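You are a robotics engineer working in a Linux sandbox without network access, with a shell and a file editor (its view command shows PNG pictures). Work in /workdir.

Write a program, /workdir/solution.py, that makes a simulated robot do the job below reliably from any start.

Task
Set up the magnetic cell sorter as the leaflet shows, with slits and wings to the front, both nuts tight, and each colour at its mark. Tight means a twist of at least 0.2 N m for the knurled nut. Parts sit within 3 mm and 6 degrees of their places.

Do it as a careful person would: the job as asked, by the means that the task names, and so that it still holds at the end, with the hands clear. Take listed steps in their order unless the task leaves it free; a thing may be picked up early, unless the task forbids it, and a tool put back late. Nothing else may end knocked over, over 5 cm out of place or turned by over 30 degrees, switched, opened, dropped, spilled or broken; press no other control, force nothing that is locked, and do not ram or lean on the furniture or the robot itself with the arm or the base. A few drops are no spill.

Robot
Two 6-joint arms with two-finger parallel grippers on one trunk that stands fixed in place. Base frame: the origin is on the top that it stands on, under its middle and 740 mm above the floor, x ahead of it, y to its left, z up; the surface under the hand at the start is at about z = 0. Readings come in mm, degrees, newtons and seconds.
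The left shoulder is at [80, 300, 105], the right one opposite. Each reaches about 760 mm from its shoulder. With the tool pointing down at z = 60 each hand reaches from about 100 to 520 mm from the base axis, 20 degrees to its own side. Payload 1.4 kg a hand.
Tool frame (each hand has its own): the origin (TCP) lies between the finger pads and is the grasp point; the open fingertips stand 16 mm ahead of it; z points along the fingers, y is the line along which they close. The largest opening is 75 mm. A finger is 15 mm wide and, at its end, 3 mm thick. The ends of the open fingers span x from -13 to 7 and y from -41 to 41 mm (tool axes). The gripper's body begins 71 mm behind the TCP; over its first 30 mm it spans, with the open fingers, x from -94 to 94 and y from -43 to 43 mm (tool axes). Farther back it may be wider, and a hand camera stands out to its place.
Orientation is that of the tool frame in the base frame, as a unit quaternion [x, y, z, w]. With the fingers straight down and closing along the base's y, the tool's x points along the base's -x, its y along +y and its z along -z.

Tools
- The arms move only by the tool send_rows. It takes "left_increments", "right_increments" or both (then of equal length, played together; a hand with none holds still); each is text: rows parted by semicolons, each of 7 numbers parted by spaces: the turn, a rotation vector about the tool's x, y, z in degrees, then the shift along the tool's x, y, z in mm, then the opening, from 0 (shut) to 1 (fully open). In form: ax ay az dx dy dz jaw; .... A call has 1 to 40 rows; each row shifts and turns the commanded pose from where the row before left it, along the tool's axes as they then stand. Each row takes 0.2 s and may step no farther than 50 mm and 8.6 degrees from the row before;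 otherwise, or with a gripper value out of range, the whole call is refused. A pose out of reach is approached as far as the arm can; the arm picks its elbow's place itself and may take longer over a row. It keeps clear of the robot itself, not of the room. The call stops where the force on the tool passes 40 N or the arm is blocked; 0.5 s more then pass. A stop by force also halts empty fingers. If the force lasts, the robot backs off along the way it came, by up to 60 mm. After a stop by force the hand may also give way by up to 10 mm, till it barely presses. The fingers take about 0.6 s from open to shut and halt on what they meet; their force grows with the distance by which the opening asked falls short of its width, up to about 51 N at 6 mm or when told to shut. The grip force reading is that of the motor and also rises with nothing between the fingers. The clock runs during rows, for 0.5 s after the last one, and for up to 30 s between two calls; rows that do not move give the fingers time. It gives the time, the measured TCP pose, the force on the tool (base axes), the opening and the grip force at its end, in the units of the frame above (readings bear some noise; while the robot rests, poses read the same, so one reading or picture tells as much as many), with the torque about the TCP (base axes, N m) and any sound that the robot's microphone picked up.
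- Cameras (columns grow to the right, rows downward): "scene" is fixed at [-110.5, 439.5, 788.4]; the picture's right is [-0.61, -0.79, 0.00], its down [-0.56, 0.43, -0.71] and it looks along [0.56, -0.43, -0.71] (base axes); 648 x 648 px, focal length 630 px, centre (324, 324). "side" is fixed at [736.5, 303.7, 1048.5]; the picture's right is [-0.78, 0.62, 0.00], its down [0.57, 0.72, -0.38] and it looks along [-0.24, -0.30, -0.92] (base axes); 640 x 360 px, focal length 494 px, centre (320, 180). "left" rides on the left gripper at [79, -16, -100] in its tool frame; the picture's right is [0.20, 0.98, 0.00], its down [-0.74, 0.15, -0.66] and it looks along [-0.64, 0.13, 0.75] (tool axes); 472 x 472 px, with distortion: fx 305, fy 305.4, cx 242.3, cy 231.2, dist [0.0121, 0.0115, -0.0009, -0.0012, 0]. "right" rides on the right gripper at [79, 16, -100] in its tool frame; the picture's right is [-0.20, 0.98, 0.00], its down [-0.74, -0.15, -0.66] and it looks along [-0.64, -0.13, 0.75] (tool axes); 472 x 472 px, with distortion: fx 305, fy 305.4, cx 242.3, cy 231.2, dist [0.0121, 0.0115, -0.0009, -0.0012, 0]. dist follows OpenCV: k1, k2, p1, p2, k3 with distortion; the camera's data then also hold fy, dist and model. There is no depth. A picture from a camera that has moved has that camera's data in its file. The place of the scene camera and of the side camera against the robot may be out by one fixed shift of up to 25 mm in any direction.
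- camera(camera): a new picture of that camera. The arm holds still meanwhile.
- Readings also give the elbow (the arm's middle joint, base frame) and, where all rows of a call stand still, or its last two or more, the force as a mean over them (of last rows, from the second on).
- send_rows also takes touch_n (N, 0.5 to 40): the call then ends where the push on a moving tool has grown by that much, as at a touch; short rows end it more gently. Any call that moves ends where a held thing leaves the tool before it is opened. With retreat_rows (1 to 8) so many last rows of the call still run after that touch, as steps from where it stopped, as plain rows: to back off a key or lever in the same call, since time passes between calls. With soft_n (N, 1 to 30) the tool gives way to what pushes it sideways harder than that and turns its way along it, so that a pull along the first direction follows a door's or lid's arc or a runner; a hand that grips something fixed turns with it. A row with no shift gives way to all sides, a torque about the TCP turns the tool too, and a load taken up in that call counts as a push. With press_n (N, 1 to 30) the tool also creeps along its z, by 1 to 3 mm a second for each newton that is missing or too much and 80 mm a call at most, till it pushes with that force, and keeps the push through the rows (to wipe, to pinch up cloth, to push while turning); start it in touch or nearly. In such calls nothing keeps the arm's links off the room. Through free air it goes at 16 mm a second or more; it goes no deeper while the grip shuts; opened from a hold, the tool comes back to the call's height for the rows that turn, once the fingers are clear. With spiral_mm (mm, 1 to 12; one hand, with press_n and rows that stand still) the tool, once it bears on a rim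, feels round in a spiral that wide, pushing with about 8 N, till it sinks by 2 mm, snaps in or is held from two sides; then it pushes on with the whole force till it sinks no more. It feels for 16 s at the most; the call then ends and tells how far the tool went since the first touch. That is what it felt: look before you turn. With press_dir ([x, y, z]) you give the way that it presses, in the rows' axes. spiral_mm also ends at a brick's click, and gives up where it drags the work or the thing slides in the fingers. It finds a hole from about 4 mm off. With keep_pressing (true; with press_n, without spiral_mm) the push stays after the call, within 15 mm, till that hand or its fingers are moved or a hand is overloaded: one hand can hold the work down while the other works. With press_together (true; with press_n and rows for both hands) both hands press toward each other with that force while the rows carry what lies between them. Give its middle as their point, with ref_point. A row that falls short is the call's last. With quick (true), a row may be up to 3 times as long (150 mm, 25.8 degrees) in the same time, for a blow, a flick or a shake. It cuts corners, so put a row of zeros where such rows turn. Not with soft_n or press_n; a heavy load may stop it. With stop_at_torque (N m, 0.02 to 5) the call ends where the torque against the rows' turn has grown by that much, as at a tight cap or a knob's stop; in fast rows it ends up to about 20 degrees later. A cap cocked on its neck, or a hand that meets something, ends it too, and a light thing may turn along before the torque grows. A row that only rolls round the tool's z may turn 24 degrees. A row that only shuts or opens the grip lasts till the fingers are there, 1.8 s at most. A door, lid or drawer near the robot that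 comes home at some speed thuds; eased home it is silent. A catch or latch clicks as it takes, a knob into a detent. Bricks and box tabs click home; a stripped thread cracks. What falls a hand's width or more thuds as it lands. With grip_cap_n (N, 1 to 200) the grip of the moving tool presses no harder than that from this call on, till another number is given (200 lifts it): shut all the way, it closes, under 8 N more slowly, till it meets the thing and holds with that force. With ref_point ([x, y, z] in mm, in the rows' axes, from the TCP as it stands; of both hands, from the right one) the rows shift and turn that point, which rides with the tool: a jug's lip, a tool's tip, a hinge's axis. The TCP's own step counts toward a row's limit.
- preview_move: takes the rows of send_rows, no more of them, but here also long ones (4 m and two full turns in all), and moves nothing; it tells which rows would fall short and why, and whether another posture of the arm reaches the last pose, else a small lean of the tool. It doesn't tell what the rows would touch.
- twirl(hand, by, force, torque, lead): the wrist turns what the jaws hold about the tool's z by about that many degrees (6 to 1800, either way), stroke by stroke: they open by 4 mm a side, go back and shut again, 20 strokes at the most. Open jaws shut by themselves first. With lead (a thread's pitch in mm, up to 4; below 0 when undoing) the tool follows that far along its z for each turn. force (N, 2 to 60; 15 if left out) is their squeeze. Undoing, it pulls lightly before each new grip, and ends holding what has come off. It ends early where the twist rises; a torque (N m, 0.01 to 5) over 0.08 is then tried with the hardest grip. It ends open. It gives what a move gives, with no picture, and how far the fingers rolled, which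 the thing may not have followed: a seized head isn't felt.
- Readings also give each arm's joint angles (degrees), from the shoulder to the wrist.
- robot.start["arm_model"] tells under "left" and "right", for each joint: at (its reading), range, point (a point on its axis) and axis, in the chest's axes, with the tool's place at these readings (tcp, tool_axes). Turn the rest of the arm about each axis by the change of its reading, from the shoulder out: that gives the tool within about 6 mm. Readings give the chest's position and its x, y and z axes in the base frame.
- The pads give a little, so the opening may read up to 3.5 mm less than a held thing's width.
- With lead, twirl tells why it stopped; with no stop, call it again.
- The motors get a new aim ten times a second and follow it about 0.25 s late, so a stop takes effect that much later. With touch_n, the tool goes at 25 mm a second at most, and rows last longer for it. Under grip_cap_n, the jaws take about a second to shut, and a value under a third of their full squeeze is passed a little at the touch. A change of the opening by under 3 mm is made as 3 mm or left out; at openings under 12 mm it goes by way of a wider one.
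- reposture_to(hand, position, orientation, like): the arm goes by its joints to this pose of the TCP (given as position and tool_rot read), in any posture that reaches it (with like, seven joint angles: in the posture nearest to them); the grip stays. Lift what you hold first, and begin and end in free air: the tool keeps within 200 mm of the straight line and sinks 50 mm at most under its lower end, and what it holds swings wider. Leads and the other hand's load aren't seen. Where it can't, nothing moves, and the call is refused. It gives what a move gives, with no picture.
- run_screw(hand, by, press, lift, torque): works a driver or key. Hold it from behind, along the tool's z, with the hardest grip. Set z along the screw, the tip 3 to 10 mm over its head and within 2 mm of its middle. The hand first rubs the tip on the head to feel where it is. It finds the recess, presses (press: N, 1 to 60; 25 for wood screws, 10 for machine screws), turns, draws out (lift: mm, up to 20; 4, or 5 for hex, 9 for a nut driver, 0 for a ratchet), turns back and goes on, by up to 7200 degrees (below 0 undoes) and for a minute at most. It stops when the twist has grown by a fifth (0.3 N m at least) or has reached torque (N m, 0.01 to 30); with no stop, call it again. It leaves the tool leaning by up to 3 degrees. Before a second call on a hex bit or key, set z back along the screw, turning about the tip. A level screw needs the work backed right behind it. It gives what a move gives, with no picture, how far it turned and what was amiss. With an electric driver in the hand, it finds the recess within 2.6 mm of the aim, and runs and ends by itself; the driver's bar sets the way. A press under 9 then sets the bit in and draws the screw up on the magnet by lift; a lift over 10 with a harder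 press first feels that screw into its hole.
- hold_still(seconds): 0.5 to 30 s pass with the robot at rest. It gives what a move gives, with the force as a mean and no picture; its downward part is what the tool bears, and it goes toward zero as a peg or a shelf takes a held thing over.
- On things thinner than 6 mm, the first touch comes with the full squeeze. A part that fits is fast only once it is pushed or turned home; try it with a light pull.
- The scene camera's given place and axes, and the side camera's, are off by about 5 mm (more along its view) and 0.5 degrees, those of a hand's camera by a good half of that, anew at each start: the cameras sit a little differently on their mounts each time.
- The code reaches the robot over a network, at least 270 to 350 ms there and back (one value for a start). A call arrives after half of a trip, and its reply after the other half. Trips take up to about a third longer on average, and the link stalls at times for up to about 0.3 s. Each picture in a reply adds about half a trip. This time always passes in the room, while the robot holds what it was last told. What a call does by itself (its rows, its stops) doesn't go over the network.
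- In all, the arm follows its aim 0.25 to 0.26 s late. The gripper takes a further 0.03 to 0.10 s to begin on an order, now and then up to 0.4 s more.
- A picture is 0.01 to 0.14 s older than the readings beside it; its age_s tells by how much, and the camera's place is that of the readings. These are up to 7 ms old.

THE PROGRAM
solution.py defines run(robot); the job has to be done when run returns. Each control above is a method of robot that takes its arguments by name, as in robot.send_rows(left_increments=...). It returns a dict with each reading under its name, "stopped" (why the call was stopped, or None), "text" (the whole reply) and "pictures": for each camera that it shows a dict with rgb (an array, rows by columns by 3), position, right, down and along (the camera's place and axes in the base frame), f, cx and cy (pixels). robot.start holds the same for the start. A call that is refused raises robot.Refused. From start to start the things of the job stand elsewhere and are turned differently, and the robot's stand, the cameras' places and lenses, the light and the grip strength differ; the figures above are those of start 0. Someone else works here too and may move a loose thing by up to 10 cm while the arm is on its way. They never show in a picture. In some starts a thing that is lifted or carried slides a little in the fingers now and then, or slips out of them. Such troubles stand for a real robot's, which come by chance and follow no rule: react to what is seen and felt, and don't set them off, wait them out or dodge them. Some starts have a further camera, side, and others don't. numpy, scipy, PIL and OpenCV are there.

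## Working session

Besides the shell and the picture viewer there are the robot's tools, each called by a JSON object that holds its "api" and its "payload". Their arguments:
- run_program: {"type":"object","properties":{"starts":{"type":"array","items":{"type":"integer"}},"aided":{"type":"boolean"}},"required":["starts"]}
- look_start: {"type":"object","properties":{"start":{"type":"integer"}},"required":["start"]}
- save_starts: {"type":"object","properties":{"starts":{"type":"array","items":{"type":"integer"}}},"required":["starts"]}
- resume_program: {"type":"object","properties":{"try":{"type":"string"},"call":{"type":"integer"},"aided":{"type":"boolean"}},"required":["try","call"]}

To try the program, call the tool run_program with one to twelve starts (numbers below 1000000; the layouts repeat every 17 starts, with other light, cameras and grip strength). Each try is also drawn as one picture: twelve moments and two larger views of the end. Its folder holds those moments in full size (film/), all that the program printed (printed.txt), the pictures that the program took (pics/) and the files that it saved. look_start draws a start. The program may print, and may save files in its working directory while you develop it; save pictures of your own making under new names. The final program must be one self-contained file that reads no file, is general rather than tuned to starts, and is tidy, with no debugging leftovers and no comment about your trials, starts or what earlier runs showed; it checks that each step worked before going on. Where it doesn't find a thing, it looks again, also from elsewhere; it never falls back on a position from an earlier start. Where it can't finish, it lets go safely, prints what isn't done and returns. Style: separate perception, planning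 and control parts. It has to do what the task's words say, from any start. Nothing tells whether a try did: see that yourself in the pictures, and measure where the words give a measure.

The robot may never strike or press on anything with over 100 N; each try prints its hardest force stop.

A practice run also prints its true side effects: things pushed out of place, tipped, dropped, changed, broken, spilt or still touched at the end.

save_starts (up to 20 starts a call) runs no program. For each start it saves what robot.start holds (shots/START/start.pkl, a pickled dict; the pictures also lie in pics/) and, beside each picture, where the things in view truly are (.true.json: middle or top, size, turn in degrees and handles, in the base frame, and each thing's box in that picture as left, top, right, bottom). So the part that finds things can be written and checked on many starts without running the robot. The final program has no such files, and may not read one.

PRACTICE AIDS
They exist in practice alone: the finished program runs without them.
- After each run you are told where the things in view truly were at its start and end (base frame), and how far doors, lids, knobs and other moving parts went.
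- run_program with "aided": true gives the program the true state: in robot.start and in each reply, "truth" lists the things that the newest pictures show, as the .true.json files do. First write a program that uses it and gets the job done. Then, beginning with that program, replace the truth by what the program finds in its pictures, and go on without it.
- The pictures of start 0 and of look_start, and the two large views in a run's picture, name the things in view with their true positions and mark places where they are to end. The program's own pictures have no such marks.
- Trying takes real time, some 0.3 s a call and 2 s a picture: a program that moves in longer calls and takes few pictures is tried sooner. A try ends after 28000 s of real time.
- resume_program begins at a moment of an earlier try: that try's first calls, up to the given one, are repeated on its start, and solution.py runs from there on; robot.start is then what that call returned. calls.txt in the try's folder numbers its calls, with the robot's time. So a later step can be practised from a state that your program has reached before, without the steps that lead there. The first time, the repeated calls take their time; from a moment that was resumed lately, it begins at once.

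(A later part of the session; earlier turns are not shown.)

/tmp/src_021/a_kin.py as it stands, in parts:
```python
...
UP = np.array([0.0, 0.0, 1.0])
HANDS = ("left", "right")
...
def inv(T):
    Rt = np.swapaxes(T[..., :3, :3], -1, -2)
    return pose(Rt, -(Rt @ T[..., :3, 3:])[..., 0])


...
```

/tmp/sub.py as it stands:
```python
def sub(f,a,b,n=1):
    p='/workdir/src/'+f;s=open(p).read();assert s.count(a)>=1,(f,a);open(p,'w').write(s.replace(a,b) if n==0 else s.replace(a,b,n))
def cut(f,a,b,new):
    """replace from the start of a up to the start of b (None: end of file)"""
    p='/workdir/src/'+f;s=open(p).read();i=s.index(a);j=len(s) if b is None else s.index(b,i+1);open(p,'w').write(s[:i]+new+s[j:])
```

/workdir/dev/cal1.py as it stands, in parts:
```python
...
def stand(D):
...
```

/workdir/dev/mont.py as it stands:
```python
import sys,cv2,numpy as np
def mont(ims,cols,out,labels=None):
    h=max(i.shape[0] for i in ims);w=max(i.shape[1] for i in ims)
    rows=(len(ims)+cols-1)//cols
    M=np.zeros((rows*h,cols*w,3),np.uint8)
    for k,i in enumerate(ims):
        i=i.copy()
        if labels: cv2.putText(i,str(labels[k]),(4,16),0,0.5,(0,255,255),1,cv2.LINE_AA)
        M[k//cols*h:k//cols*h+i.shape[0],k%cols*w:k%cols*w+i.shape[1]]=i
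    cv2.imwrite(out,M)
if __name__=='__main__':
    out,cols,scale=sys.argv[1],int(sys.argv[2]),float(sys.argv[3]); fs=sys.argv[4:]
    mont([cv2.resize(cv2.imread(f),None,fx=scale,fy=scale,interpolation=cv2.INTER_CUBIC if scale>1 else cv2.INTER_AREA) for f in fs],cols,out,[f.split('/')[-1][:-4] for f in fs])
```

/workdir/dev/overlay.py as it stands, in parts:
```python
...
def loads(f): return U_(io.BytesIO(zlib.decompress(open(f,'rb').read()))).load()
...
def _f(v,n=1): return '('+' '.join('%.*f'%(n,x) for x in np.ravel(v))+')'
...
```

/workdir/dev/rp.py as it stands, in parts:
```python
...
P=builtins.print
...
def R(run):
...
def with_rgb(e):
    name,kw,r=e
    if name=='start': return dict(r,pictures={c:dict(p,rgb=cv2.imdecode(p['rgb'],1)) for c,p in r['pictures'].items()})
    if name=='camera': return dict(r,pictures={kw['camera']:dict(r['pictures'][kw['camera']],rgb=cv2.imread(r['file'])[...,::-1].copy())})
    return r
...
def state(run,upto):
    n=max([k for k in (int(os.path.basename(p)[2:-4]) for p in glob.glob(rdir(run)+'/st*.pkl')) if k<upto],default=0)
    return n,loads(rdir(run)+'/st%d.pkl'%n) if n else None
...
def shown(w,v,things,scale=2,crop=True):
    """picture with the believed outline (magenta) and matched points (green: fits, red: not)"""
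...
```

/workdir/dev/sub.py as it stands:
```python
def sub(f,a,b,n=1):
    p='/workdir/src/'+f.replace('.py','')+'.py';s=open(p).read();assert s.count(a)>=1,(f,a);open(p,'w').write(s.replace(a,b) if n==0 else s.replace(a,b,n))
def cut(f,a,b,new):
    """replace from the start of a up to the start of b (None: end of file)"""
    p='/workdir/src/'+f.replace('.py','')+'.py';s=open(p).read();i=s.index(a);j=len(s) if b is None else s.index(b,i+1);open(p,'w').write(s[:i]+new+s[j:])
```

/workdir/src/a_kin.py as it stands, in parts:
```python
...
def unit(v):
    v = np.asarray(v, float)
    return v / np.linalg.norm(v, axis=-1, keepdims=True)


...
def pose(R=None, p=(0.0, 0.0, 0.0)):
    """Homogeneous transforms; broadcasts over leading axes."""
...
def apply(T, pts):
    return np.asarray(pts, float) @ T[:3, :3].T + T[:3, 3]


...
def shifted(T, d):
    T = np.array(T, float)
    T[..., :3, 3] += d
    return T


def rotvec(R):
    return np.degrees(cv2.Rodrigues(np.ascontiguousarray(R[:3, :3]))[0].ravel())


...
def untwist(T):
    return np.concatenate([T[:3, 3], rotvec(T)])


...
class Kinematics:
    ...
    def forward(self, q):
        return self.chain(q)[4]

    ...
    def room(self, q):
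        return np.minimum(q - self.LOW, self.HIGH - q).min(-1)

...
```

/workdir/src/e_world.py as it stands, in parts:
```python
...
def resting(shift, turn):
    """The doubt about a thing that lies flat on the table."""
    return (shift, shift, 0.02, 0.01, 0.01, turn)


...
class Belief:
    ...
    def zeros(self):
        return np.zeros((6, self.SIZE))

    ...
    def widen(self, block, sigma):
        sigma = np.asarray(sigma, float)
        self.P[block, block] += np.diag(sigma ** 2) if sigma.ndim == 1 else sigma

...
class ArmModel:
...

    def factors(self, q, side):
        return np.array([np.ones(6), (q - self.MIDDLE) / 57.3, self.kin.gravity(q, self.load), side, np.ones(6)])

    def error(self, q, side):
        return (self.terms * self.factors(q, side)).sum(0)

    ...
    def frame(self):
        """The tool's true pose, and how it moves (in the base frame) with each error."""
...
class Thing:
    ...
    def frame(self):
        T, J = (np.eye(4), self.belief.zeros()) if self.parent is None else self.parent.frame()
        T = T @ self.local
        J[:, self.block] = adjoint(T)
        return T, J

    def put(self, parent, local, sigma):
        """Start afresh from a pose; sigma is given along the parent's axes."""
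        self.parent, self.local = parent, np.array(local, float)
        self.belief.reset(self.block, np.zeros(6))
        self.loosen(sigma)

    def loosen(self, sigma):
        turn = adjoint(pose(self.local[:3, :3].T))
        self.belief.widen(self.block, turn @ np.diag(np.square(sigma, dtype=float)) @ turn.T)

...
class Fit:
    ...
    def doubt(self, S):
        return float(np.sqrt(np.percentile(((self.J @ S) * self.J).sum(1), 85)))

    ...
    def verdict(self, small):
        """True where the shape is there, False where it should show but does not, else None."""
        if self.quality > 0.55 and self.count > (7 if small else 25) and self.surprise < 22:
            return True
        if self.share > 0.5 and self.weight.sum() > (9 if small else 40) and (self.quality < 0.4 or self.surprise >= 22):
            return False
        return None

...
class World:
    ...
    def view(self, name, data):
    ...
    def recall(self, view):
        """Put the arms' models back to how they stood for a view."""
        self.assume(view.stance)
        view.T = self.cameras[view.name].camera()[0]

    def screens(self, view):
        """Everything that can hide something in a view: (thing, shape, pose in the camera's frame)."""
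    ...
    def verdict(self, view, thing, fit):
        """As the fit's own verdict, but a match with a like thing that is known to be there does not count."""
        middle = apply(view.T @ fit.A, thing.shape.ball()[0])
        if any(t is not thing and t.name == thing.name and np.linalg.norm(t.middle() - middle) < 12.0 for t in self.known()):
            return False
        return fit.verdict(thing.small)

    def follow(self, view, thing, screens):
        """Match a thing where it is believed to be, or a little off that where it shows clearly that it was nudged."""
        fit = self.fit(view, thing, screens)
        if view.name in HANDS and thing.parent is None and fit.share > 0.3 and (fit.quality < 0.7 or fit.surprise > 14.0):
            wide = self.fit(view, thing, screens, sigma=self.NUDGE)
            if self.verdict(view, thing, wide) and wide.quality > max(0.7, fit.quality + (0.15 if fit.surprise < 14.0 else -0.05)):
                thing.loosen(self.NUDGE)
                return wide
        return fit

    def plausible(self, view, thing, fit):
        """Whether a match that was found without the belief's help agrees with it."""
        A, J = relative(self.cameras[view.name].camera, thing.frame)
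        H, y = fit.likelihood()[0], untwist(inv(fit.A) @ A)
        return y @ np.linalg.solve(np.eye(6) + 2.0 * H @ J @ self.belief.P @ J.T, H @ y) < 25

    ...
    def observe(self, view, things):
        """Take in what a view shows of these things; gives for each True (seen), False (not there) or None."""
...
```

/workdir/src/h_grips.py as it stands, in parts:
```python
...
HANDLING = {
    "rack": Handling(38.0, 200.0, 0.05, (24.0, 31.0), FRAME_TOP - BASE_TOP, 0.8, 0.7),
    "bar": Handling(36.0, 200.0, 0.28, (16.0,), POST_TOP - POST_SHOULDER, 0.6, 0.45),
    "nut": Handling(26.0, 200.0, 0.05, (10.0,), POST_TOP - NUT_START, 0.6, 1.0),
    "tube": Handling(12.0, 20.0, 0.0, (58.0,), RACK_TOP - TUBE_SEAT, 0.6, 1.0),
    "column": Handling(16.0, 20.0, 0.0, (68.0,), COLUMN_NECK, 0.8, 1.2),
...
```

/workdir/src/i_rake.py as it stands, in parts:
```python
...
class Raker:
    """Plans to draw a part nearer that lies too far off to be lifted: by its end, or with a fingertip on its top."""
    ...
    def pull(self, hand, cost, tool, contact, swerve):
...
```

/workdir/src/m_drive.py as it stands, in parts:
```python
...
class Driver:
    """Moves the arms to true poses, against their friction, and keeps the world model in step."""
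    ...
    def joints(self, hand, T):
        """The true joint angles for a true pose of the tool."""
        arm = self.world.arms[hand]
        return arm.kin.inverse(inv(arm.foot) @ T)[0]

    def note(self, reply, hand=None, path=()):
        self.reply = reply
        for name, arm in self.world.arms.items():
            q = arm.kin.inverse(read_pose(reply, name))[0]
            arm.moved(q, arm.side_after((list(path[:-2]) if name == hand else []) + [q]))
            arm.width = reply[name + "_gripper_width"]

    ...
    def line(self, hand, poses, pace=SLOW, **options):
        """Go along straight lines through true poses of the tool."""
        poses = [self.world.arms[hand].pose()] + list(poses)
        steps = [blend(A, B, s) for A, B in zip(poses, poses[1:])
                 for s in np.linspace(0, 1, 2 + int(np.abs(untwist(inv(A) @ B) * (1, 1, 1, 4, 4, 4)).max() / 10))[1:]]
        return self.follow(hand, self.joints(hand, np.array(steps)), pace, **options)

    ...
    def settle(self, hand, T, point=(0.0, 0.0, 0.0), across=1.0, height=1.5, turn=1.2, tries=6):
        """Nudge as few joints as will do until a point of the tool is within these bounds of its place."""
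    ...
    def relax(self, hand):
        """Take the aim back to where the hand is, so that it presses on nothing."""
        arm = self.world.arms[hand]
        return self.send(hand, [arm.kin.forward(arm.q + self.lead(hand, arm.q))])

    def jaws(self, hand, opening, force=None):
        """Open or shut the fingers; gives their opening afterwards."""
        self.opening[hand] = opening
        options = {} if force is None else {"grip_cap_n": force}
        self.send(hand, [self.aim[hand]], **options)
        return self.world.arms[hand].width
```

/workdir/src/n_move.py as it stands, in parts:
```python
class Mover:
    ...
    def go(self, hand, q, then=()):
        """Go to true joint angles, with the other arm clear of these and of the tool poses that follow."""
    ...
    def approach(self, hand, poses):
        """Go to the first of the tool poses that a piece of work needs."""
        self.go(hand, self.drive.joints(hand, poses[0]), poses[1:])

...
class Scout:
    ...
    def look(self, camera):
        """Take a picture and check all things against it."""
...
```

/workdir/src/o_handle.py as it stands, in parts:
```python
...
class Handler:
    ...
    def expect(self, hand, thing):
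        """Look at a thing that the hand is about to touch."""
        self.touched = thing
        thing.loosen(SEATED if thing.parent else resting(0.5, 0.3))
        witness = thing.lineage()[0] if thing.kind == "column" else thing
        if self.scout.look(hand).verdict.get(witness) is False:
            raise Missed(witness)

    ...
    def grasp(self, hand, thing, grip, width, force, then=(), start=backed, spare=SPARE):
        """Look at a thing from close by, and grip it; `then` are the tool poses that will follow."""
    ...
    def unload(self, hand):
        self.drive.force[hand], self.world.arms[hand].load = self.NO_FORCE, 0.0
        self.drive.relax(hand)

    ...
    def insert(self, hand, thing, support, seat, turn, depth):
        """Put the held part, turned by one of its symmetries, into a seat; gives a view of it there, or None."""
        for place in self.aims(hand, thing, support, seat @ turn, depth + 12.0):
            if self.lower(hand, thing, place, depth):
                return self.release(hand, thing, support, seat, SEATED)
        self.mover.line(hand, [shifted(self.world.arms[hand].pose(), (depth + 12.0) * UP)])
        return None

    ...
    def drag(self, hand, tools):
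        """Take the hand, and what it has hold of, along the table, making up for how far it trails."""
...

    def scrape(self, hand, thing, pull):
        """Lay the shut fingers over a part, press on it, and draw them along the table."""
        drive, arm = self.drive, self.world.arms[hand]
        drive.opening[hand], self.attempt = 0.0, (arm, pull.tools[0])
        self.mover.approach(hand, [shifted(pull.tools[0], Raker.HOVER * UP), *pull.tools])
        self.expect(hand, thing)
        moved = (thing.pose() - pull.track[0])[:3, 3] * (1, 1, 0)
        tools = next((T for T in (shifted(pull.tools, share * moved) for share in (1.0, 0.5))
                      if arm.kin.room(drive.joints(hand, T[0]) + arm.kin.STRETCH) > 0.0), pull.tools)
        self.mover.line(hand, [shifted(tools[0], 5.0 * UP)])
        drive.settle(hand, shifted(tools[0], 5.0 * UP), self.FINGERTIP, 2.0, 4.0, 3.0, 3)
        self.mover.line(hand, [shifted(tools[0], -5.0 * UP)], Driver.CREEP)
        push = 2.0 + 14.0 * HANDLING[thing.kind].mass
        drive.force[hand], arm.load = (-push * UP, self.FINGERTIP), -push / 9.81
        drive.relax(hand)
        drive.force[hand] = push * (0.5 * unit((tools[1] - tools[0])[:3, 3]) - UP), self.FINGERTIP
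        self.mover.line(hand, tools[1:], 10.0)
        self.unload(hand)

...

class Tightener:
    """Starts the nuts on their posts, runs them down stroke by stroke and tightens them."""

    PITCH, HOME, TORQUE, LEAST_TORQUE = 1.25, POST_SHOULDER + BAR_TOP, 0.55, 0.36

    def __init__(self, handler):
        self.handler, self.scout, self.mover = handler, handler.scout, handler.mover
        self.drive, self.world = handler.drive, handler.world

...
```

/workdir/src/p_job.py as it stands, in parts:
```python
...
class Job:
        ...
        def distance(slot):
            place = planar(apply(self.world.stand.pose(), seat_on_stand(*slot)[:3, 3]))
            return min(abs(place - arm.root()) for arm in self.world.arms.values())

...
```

```bash
cd /workdir && ls runs/021_start11 | grep -v "^st[0-9]" ; tail -5 runs/021_start11/printed.txt | cut -c1-300; grep -n "^ *38\b\|^38" runs/021_start11/calls.txt | cut -c1-400; export OMP_NUM_THREADS=1; cat > /tmp/a3.py <<'E'
exec(open('/workdir/dev/rp.py').read())
L=R('021_start11');P(L[38][2]['text'][:900]);P([k for k in L[38][2]])
E
python /tmp/a3.py; grep -rl "hardest" runs/021_start11 2>/dev/null | head
```

```text
calls.txt
film
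film.png
log.txt
pics
printed.txt
replies.pkl
solution.py
[1738] Trouble: no strainer can be brought to its seat.
[1746] Trouble: no strainer can be brought to its seat.
[1754] Giving up: no strainer can be brought to its seat.
[1755] Not done: strainer 1, strainer 2, strainer 3, strainer 4.
calls 1755 time 3017 cpu 124
38:38 89.9 s send_rows
380:380 693.2 s send_rows
381:381 694.2 s send_rows
382:382 695.3 s send_rows
383:383 696.3 s send_rows
384:384 697.3 s send_rows
385:385 698.3 s send_rows
386:386 699.4 s send_rows
387:387 700.4 s send_rows
388:388 701.4 s send_rows
389:389 703.7 s send_rows
time_s: 89.9
left_position: [645.0, 147.0, 32.3]
left_tool_rot: [0.763, 0.515, 0.208, 0.331]
left_wrist_force: [-2.1, 0.3, 0.4]
left_torque: [0.0, -0.11, 0.02]
left_gripper_width: 10.0
left_grip_force: 0.1
left_joint angles: [17.6, 42.0, 0.0, 85.3, 6.8, 85.6, -92.5]
left_elbow: [247.9, 240.9, 301.1]
right_position: [292.1, -299.6, 289.1]
right_tool_rot: [0.0, 0.965, -0.004, 0.261]
right_wrist_force: [0.1, 0.3, 0.6]
right_torque: [-0.02, 0.01, -0.02]
right_gripper_width: 75.0
right_grip_force: 0.1
right_joint angles: [0.6, -14.8, 0.0, 79.7, 84.8, 90.8, 0.4]
right_elbow: [12.0, -299.9, 360.1]
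left joints allow a turn about the tool's z of: [20.0, -210.0]
chest position: [0.1, -0.1, 105.1]
chest axes: [[1.0, 0.0, 0.0], [0.0, 1.0, 0.0], [0.0, 0.0, 1.0]]
stops so far: 1, the hardest at 40 N
stopped in row 11 (left hand): the force on the tool passed its limit at 40 N (the readings are from af
['stopped', 'text', 'time_s', 'left_position', 'left_tool_rot', 'left_wrist_force', 'left_torque', 'left_gripper_width', 'left_grip_force', 'left_joint angles', 'left_elbow', 'right_position', 'right_tool_rot', 'right_wrist_force', 'right_torque', 'right_gripper_width', 'right_grip_force', 'right_joint angles', 'right_elbow', "left joints allow a turn about the tool's z of", 'chest position', 'chest axes', 'stops so far', 'stopped in row 11 (left hand)', 'truth', 'pictures']
runs/021_start11/replies.pkl
```

```bash
cd /workdir && export OMP_NUM_THREADS=1; cat > /tmp/a3.py <<'E'
exec(open('/workdir/dev/rp.py').read())
for d in sorted(glob.glob('runs/02[01]_start*')):
    L=R(os.path.basename(d));s=[e[2]['stops so far'] for e in L.values() if 'stops so far' in e[2]]
    if s: P(d,s[-1])
for run,a,b,h in (('021_start11',33,40,'left'),('021_start15',46,52,'left'),('021_start5',518,526,'right')):
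    L=R(run)
    for k in range(a,b):
        r=L[k][2]
        if h+'_position' in r: P(run,k,L[k][0],r[h+'_gripper_width'],r[h+'_grip_force'],[x.split()[-1] for x in L[k][1].get(h+'_increments','0').split(';')][:2])
P(R('021_start11')[38][1])
E
python /tmp/a3.py
```

```text
runs/020_start4 1
runs/021_start10 1, the hardest at 40 N
runs/021_start11 3, the hardest at 40 N
runs/021_start15 1, the hardest at 40 N
runs/021_start5 1, the hardest at 40 N
021_start11 33 send_rows 0.0 39.9 ['0.000', '0.000']
021_start11 35 send_rows 0.0 40.1 ['0.000', '0.000']
021_start11 36 send_rows 0.0 39.7 ['0.000']
021_start11 37 send_rows 0.0 40.0 ['0.000', '0.000']
021_start11 38 send_rows 10.0 0.1 ['0.000', '0.000']
021_start11 39 send_rows 0.0 0.0 ['0.000']
021_start15 46 send_rows 0.0 39.6 ['0.000', '0.000']
021_start15 48 send_rows 0.0 39.9 ['0.000', '0.000']
021_start15 49 send_rows 0.0 40.3 ['0.000', '0.000']
021_start15 50 send_rows 0.0 0.0 ['0.000', '0.000']
021_start15 51 send_rows 0.0 0.0 ['0.000']
021_start5 518 send_rows 0.0 39.9 ['0.000', '0.000']
021_start5 520 send_rows 0.0 40.1 ['0.000', '0.000']
021_start5 521 send_rows 0.0 40.3 ['0.000']
021_start5 522 send_rows 0.0 39.8 ['0.000']
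021_start5 523 send_rows 0.0 39.6 ['0.000', '0.000']
021_start5 524 send_rows 0.0 0.1 ['0.000', '0.000']
021_start5 525 send_rows 0.0 0.1 ['0.000']
{'left_increments': '1.290 0.027 -0.797 1.221 -3.885 -1.777 0.000;-0.382 0.086 0.136 -0.466 -1.003 -3.243 0.000;-0.460 0.337 0.412 -0.802 -4.033 -5.032 0.000;-0.508 0.086 0.376 -2.266 -6.411 -7.294 0.000;0.032 -0.035 -0.043 -1.834 -7.118 -6.758 0.000;0.028 -0.002 -0.080 -1.306 -7.149 -6.818 0.000;0.026 -0.002 -0.083 -1.296 -7.145 -6.817 0.000;0.024 -0.001 -0.086 -1.285 -7.144 -6.817 0.000;0.022 -0.001 -0.089 -1.275 -7.144 -6.816 0.000;0.021 -0.001 -0.093 -1.263 -7.145 -6.815 0.000;0.020 -0.001 -0.097 -1.252 -7.146 -6.814 0.000;0.019 -0.001 -0.101 -1.239 -7.148 -6.812 0.000;0.018 -0.001 -0.084 -1.227 -7.134 -6.811 0.000;0.017 -0.001 0.002 -1.216 -7.066 -6.809 0.000;0.016 -0.001 0.002 -1.216 -7.063 -6.807 0.000;0.010 -0.001 0.002 -0.794 -4.577 -4.435 0.000;0.004 -0.000 0.001 -0.359 -2.134 -2.026 0.000'}
```

```bash
cd /workdir && export OMP_NUM_THREADS=1 && cat > /tmp/e3.py <<'E'
import sys; sys.path.insert(0,'dev')
from sub import sub,cut
cut('o_handle','    def scrape(self, hand, thing, pull):','class Tightener','''    def lay_fingers_on(self, hand, thing, pull):
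        """Bring the shut fingers down over a part and press on it; gives the poses of the pull as it now must go."""
        drive, arm = self.drive, self.world.arms[hand]
        drive.opening[hand], self.attempt = 0.0, (arm, pull.tools[0])
        self.mover.approach(hand, [shifted(pull.tools[0], Raker.HOVER * UP), *pull.tools])
        self.expect(hand, thing)
        moved = (thing.pose() - pull.track[0])[:3, 3] * (1, 1, 0)
        tools = next((T for T in (shifted(pull.tools, share * moved) for share in (1.0, 0.5))
                      if arm.kin.room(drive.joints(hand, T[0]) + arm.kin.STRETCH) > 0.0), pull.tools)
        self.mover.line(hand, [shifted(tools[0], 5.0 * UP)])
        drive.settle(hand, shifted(tools[0], 5.0 * UP), self.FINGERTIP, 2.0, 4.0, 3.0, 3)
        self.mover.line(hand, [shifted(tools[0], -5.0 * UP)], Driver.CREEP)
        push = 2.0 + 14.0 * HANDLING[thing.kind].mass
        drive.force[hand], arm.load = (-push * UP, self.FINGERTIP), -push / 9.81
        drive.relax(hand)
        drive.force[hand] = push * (0.5 * unit((tools[1] - tools[0])[:3, 3]) - UP), self.FINGERTIP
        return tools

    def scrape(self, hand, thing, pull):
        """Draw a part along under the shut fingers, step by step, for as long as it follows them."""
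        tools, arm = self.lay_fingers_on(hand, thing, pull), self.world.arms[hand]
        ahead = 12.0 * unit((tools[1] - tools[0])[:3, 3]) - 8.0 * UP
        for tool, move in zip(tools[1:], pull.track[1:] @ inv(pull.track[:-1])):
            self.mover.line(hand, [tool], 7.0)
            before = thing.pose()
            thing.put(None, move @ before, resting(4.0, 4.0))
            if self.scout.look(hand).verdict.get(thing) is False:
                thing.put(None, before, resting(8.0, 5.0))
                break
            if thing.shape.distance(apply(inv(thing.pose()), apply(arm.pose(), self.FINGERTIP) + ahead)) > 3.0:
                break
        self.unload(hand)

    def rake(self, thing, pull):
        """Draw a far part nearer along the table."""
        hand, handling = pull.hand, HANDLING[thing.kind]
        if pull.gripped:
            grips = inv(pull.track[0]) @ pull.tools
            self.grasp(hand, thing, grips[0], handling.width, handling.force, pull.tools)
            self.drag(hand, thing.pose() @ grips)
            self.unload(hand)
            self.drive.jaws(hand, handling.width + 14.0)
            thing.put(None, pull.track[-1], resting(12.0, 7.0))
        else:
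            self.scrape(hand, thing, pull)
            thing.loosen(resting(3.0, 2.0))
        self.mover.line(hand, [shifted(self.world.arms[hand].pose(), 45.0 * UP)])


''')
# --- perception
sub('e_world','''    def factors(self, q, side):''','''    def doubt(self, degrees):
        """Allow that the joints stand off from the model in this posture."""
        self.belief.widen(self.fading, np.full(6, degrees))

    def factors(self, q, side):''')
cut('e_world','    def follow(self, view, thing, screens):','    def plausible(','''    def follow(self, view, thing, screens):
        """Match a thing where it is believed to be, or a little off that where it shows clearly that it or the hand is."""
        fit = self.fit(view, thing, screens)
        if view.name in HANDS and thing.parent is None and fit.share > 0.3 and (fit.quality < 0.7 or fit.surprise > 14.0):
            for sway in (0.0,) if thing.small else (0.0, 0.5):
                wide = self.fit(view, thing, screens, sigma=np.hypot(self.NUDGE, sway * np.array([8, 8, 8, 1, 1, 1])))
                if self.verdict(view, thing, wide) and wide.quality > max(0.7, fit.quality + (0.15 if fit.surprise < 14.0 else -0.05)):
                    thing.loosen(self.NUDGE)
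                    self.arms[view.name].doubt(sway)
                    return wide
        return fit

''')
E
python /tmp/e3.py && cat > /tmp/a4.py <<'E'
exec(open('/workdir/dev/rp.py').read())
def recheck(run,calls):
    L=R(run)
    for n in calls:
        k,J=state(run,n);w=J.world
        for a in w.arms.values(): a.mishaps=np.zeros((0,4,4))
        d=J.drive
        for m in range(k+1,n+1):
            e=L[m]
            if e[0]!='camera': d.note(e[2]);continue
            cam=e[1]['camera'];v=w.view(cam,with_rgb(e)['pictures'][cam]);w.recall(v);vd=w.observe(v,w.things)
            P(run,m,cam,'seen',sum(x is True for x in vd.values()),'missed',[t.name for t,x in vd.items() if x is False],'fading',w.arms[cam].terms[4] if cam in HANDS else '')
recheck('021_start7',[97]);recheck('021_start1',[383]);recheck('021_start2',[263])
E
python /tmp/a4.py 2>&1 | cut -c1-200
```

```text
021_start7 70 left seen 0 missed ['rack'] fading [-0. -0. -0. -0.  0.  0.]
021_start7 74 scene seen 21 missed [] fading 
021_start7 75 side seen 21 missed [] fading 
021_start7 77 left seen 1 missed [] fading [ 0.06 -1.16 -0.45  1.47  0.65  0.67]
021_start7 79 left seen 3 missed ['nut'] fading [-0.23 -1.07 -0.93  0.16  1.17 -0.19]
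021_start7 81 left seen 5 missed [] fading [ 0.19  0.13 -1.3  -1.28  0.32  0.21]
021_start7 83 left seen 1 missed [] fading [ 0.17 -1.01 -0.55  0.84  0.63 -0.11]
021_start7 85 left seen 0 missed ['rack'] fading [ 0.01 -0.04 -0.02  0.03  0.02 -0.  ]
021_start7 87 left seen 14 missed [] fading [-0.01  0.01 -0.01 -0.04  0.   -0.02]
021_start7 89 left seen 13 missed [] fading [ 0.    0.   -0.02 -0.05 -0.04  0.02]
021_start7 91 left seen 15 missed [] fading [-0.01  0.05  0.03 -0.04 -0.01  0.02]
021_start7 93 left seen 11 missed [] fading [ 0.    0.02  0.02 -0.    0.03 -0.04]
021_start7 95 left seen 16 missed [] fading [-0.   -0.02 -0.01  0.02  0.01  0.01]
021_start7 97 scene seen 21 missed [] fading 
021_start1 383 left seen 1 missed [] fading [-0.05  0.34 -0.05 -0.71  0.26  0.2 ]
021_start2 263 left seen 2 missed [] fading [-0.24  0.16 -0.1  -0.16 -0.02  0.17]
```

```bash
cd /workdir && export OMP_NUM_THREADS=1 && cat > /tmp/a4.py <<'E'
exec(open('/workdir/dev/rp.py').read())
run='021_start7';L=R(run);k,J=state(run,97);w=J.world;d=J.drive;ims=[];lab=[]
for a in w.arms.values(): a.mishaps=np.zeros((0,4,4))
for m in range(k+1,88):
    e=L[m]
    if e[0]!='camera': d.note(e[2]);continue
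    cam=e[1]['camera'];q0=w.arms['left'].q.copy();v=w.view(cam,with_rgb(e)['pictures'][cam])
    if cam=='left':
        P(m,q0,w.arms['left'].q-q0,e[2]['pictures'][cam].get('age_s'));ims.append(shown(w,v,[w.rack]+w.nuts,1,False));lab.append(str(m))
a=w.arms['left'];P(a.terms);P(np.sqrt(np.diag(w.belief.P)[a.block])[12:].reshape(5,6));P(untwist(inv(a.stated_mount)@a.mount))
mont(ims,4,'/tmp/m.png',lab)
E
python /tmp/a4.py 2>&1 | cut -c1-200
```

```text
70 [ 9.18 66.27 34.21 22.26 84.83 90.34] [ 0.03 -0.58  1.19 -0.86 -0.05 -0.04] 0.027
77 [ 4.89 51.32 48.73 39.56 71.4  72.21] [ 0.   -0.28  0.65 -0.37 -0.01 -0.1 ] 0.044
79 [  9.02  44.18  59.72  28.37  60.62 -83.45] [ 0.11  0.1  -0.24  0.22  0.12 -0.01] 0.023
81 [  14.03   45.97   68.35   14.7    63.4  -109.15] [ 0.23 -0.04 -0.14  0.28  0.27 -0.11] 0.036
83 [ 8.95 54.26 51.01 30.23 83.07 86.84] [ 0.07 -0.33  0.76 -0.51  0.1   0.07] 0.044
85 [ 5.01 41.53 78.28 -1.54 65.8  18.67] [ 0.04  0.03 -0.03  0.07  0.06 -0.07] 0.052
87 [19.72 20.17 48.12 82.83 49.18 89.53] [ 0.02 -0.43  0.92 -0.52 -0.03  0.01] 0.035
[[ 0.06 -0.39 -1.66  1.56  1.61 -2.68]
 [ 0.01  0.57 -0.02 -0.88 -0.03 -0.01]
 [ 0.    0.03  0.68  0.93  0.59  0.  ]
 [-0.16 -0.05 -0.01  0.03 -0.04 -0.02]
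 [-0.   -0.   -0.   -0.    0.    0.  ]]
[[0.31 0.3  0.65 0.41 0.05 0.07]
 [0.05 0.26 0.12 0.26 0.18 0.03]
 [0.   0.03 0.1  0.16 0.33 0.2 ]
 [0.02 0.02 0.02 0.02 0.02 0.03]
 [0.04 0.04 0.05 0.07 0.07 0.07]]
[ 1.28 -0.35  2.37 -0.17 -0.03 -0.05]
```

View /tmp/m.png

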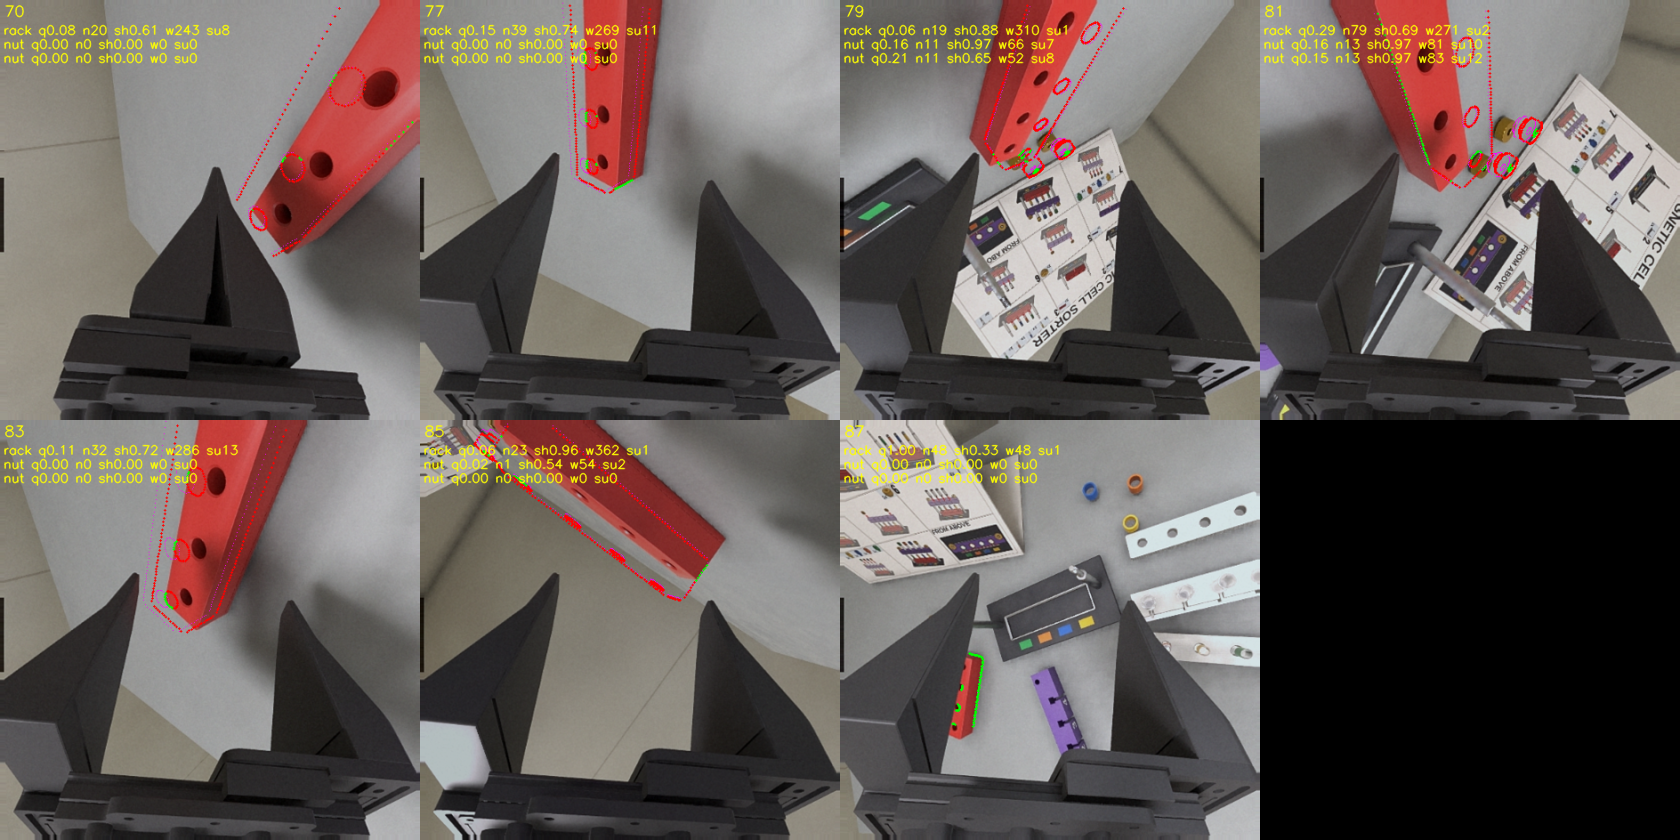

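```bash
cd /workdir && export OMP_NUM_THREADS=1 && sed -n 1,16p runs/021_start7/log.txt | cut -c1-180; ls runs/021_start7/st* | head; cat > /tmp/a4.py <<'E'
exec(open('/workdir/dev/rp.py').read())
import re
for d in sorted(glob.glob('runs/02[01]_start*')):
    ns=sorted(int(os.path.basename(p)[2:-4]) for p in glob.glob(d+'/st*.pkl'))
    W=[loads(d+'/st%d.pkl'%n).world for n in (ns[0],ns[-1])]
    out=[]
    for h in HANDS:
        for q in ((10,66,36,22,85,90),(10,30,80,50,90,0),(40,20,100,20,90,0)):
            q=np.array(q,float);T=[]
            for w in W:
                a=w.arms[h];a.load=0;T.append(inv(w.stand.pose()*0+np.eye(4))@a.foot@a.kin.forward(q+a.error(q,np.zeros(6))-a.terms[4]))
            out.append(_f(T[1][:3,3]-T[0][:3,3],0))
    P(d[5:],ns[0],ns[-1],*out)
E
python /tmp/a4.py 2>&1 | cut -c1-200
```

```text
[32 64s] survey: unknown [] stand err(3 4 0) yaw 1 rack err(2 5 -0) yaw -180 bar err(1 4 -0) yaw 0 lying []
[32 64s] >> Drawing the rack nearer.
[32 64s]  rake left rack tip tilt 52 (732 102) 67 -> (642 125) 140
[35 86s]   look left seen 1 missed [] | rack True err(4 4 -0) yaw 180 stand None err(3 4 0) yaw 1
[39 92s]   unsettled (1.3 -1.1 5.9 0.1 -0.9 0.0)
[44 101s]   look scene seen 20 missed ['rack'] | rack False err(-86 28 -0) yaw -107 stand True err(3 4 0) yaw 1
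[45 101s]   look side seen 20 missed ['rack'] | rack False err(-86 28 -0) yaw -107 stand True err(3 4 0) yaw 1
[47 104s]   look left seen 0 missed ['rack'] | rack False err(-86 28 -0) yaw -107 stand None err(3 4 0) yaw 1
[49 111s]   look left seen 0 missed ['rack', 'nut', 'nut'] | rack False err(-86 28 -0) yaw -107 stand None err(3 4 0) yaw 1
[51 114s]   look left seen 0 missed ['rack', 'nut', 'nut'] | rack False err(-86 28 -0) yaw -107 stand None err(3 4 0) yaw 1
[53 118s]   look left seen 0 missed ['stand', 'rack', 'nut', 'nut'] | rack False err(-86 28 -0) yaw -107 stand False err(3 4 0) yaw 1
[55 123s]   look left seen 0 missed ['rack'] | rack False err(-86 28 -0) yaw -107 stand None err(3 4 0) yaw 1
[57 128s]   look left seen 12 missed ['rack'] | rack False err(-86 28 -0) yaw -107 stand True err(2 3 0) yaw 0
[59 131s]   look left seen 13 missed [] | rack None err(-86 28 -0) yaw -107 stand True err(2 3 0) yaw 0
[61 136s]   look left seen 13 missed ['rack'] | rack False err(-86 28 -0) yaw -107 stand True err(2 3 0) yaw 0
[63 141s]   look left seen 10 missed ['rack'] | rack False err(-86 28 -0) yaw -107 stand True err(2 3 -0) yaw 0
runs/021_start7/st128.pkl
runs/021_start7/st158.pkl
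runs/021_start7/st188.pkl
runs/021_start7/st218.pkl
runs/021_start7/st248.pkl
runs/021_start7/st278.pkl
runs/021_start7/st308.pkl
runs/021_start7/st32.pkl
runs/021_start7/st68.pkl
runs/021_start7/st98.pkl
020_start0 32 397 (-0 -1 3) (0 -1 0) (0 -1 1) (-2 -1 3) (-0 -1 0) (-0 -0 1)
020_start13 36 36 (0 0 0) (0 0 0) (0 0 0) (0 0 0) (0 0 0) (0 0 0)
020_start4 32 1092 (0 -3 3) (1 -2 -0) (0 -2 0) (-0 -4 3) (-1 -3 0) (0 -1 1)
020_start6 32 848 (-2 -0 3) (-2 -0 1) (-1 -1 2) (-1 0 7) (-0 1 1) (0 3 1)
021_start1 32 1173 (1 -3 0) (2 -2 -0) (2 -3 -0) (2 -3 5) (2 -2 1) (4 0 2)
021_start10 32 728 (-2 1 3) (-2 1 1) (-0 -0 1) (-3 2 -0) (-1 2 -1) (-1 2 -0)
021_start11 32 1754 (0 0 1) (1 0 -0) (2 -0 -0) (1 -0 1) (0 -0 0) (0 -1 0)
021_start12 32 1744 (0 1 3) (-0 1 -0) (0 0 -1) (-0 2 1) (-0 1 -1) (-0 1 0)
021_start14 32 1243 (1 -2 -4) (2 -1 -2) (-0 0 -3) (1 -1 4) (0 -1 -0) (1 -1 0)
021_start15 32 1286 (-0 -1 -2) (0 -1 -1) (-0 0 -1) (1 1 -1) (2 1 -1) (3 1 -1)
021_start2 32 980 (2 -0 -2) (2 -0 -1) (3 -1 -0) (1 -0 2) (0 -0 -0) (1 -1 -0)
021_start3 32 241 (-1 0 -3) (-1 -0 -1) (-1 -1 -1) (-3 -0 3) (-2 -0 1) (-2 -0 1)
021_start5 32 1186 (-6 -2 3) (-3 1 1) (-6 -0 1) (-10 -4 4) (-10 -0 1) (-6 2 3)
021_start7 32 308 (-7 0 -14) (-7 0 -3) (-9 5 -6) (-2 0 -1) (-2 -0 -1) (-2 -1 -1)
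021_start8 32 494 (4 -1 2) (4 -1 -1) (3 -1 -0) (4 -1 2) (3 -1 0) (4 -0 1)
021_start9 32 799 (2 -0 3) (2 -0 -0) (2 -1 -1) (1 -0 8) (1 0 2) (3 2 3)
```

```bash
cd /workdir && export OMP_NUM_THREADS=1 && cat > /tmp/a4.py <<'E'
exec(open('/workdir/dev/rp.py').read())
run='021_start7';L=R(run);k,J=state(run,60);w=J.world;d=J.drive;ims=[];lab=[]
for a in w.arms.values(): a.mishaps=np.zeros((0,4,4))
a=w.arms['left']
for m in range(k+1,54):
    e=L[m]
    if e[0]!='camera':
        d.note(e[2]);P(m,e[0],e[2]['time_s'],a.q,e[2]['stopped']);continue
    cam=e[1]['camera'];q0=w.arms['left'].q.copy();v=w.view(cam,with_rgb(e)['pictures'][cam])
    if cam=='left':
        P(m,'pic',a.q-q0,e[2]['pictures'][cam].get('age_s'));ims.append(shown(w,v,[w.rack]+w.nuts,1,False));lab.append(str(m))
        if m==35:
            import copy
            w2=loads.__call__ if 0 else None
            T0=a.pose();P('J doubt',np.sqrt(np.diag(a.frame()[1]@w.belief.P@a.frame()[1].T)))
mont(ims,5,'/tmp/m.png',lab)
E
python /tmp/a4.py 2>&1 | cut -c1-200
```

```text
33 send_rows 82.2 [ -0.22 -15.71  79.44  83.63  90.1   -0.25] None
34 send_rows 86.3 [ 9.14 69.97 27.61 26.7  84.61 90.32] None
35 pic [ 0.08 -0.65  1.15 -0.8   0.11 -0.09] 0.055
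J doubt [2.8  2.24 4.34 0.14 0.51 0.24]
36 send_rows 88.5 [ 9.5  69.97 31.97 21.78 84.78 90.22] None
37 send_rows 89.6 [ 9.43 69.68 32.5  21.67 84.33 90.49] None
38 send_rows 90.6 [ 9.37 69.78 31.55 21.44 84.36 90.14] None
39 send_rows 91.7 [ 9.41 69.25 32.54 21.48 84.52 90.28] None
40 send_rows 93.5 [ 9.5  69.14 33.62 24.39 85.01 89.82] None
41 send_rows 97.8 [  8.24  34.68 100.63  -4.37  84.42  88.29] None
42 send_rows 98.8 [  8.28  34.7  100.87  -4.7   84.52  88.28] None
43 send_rows 101.1 [ 8.23 30.22 97.52  3.52 84.42 88.35] None
46 send_rows 104.1 [ 9.   20.94 97.08 17.28 83.14 86.95] None
47 pic [ 0.09 -0.13  0.34 -0.18  0.14 -0.01] 0.052
48 send_rows 110.6 [ 16.4   27.03  78.92  30.7   78.03 -69.35] None
49 pic [ 0.08  0.3  -0.63  0.56  0.01  0.02] 0.028
50 send_rows 114.1 [ 25.86  46.57  54.88  36.36 103.02 -38.34] None
51 pic [ 0.07  0.27 -0.59  0.39  0.03  0.04] 0.035
52 send_rows 117.8 [ 11.23  53.53  38.51  55.89  58.41 -70.17] None
53 pic [ 0.09  0.59 -1.26  0.83  0.02 -0.02] 0.052
```

View /tmp/m.png

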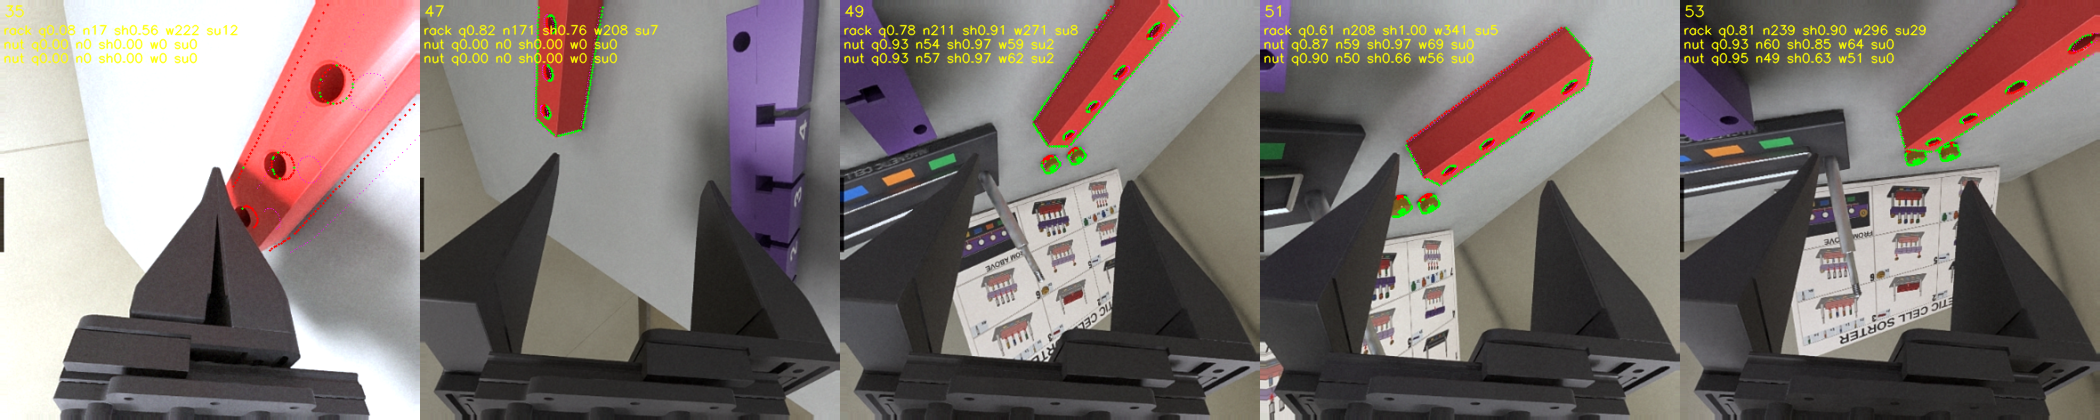

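```bash
cd /workdir && export OMP_NUM_THREADS=1 && cat > /tmp/a4.py <<'E'
exec(open('/workdir/dev/rp.py').read())
run='021_start7';L=R(run);k,J=state(run,60);w=J.world;d=J.drive;ims=[];lab=[]
a=w.arms['left']
for m in range(k+1,135):
    e=L[m]
    if e[0]!='camera':
        d.note(e[2]);continue
    cam=e[1]['camera'];q0=w.arms['left'].q.copy();v=w.view(cam,with_rgb(e)['pictures'][cam])
    if m in (35,70,100,130):
        w.recall(v);f=w.fit(v,w.rack,w.screens(v),sigma=(6,6,6,1,1,1));C=w.rack.pose()@inv(f.A);Ttrue=C@inv(a.mount)
        P(m,a.q,'q %.2f'%f.quality,'model',a.pose()[:3,3],'true-model',Ttrue[:3,3]-a.pose()[:3,3],rotvec(Ttrue[:3,:3]@a.pose()[:3,:3].T),[ (t['centre'],t['tilt']) for t in e[2].get('truth',[]) if 'rack' in t['name']] if isinstance(e[2].get('truth'),list) else '')
        ims.append(cv2.imread(e[2]['file']));lab.append(str(m))
P(L[34][1]['left_increments'].split(';')[-6:],L[34][2]['left_wrist_force'])
mont(ims,4,'/tmp/m.png',lab)
E
python /tmp/a4.py 2>&1 | cut -c1-400
```

```text
35 [ 9.22 69.32 28.76 25.9  84.72 90.23] q 0.93 model [759.97 131.84  76.84] true-model [ -6.72   2.07 -17.04] [1.52 2.69 0.53] [([730.0, 97.0, 18.0], 0)]
70 [ 9.2  65.69 35.4  21.4  84.78 90.3 ] q 0.87 model [758.09 132.41  84.22] true-model [ 1.93 -0.36  0.56] [1.59 0.26 0.07] [([728.0, 97.0, 18.0], 0)]
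100 [ 9.18 66.43 33.65 23.04 84.94 90.02] q 0.88 model [757.9  133.18  83.13] true-model [ 1.48 -0.01  0.49] [1.51 0.18 0.05] [([728.0, 97.0, 18.0], 0)]
130 [ 9.15 67.31 32.8  23.07 84.54 90.04] q 0.86 model [759.04 132.34  79.33] true-model [ 1.05  0.06 -0.66] [1.54 0.32 0.08] [([728.0, 97.0, 18.0], 0)]
['1.916 -0.112 -6.382 2.506 -12.239 40.951 0.000', '1.970 0.146 -6.572 6.273 -7.484 41.609 0.000', '1.997 0.427 -6.798 9.056 -1.601 41.643 0.000', '1.990 0.730 -7.062 10.530 5.274 40.896 0.000', '1.277 0.651 -4.784 6.654 7.845 25.871 0.000', '0.567 0.342 -2.211 2.662 4.787 11.358 0.000'] [-10.8, 1.9, -0.7]
```

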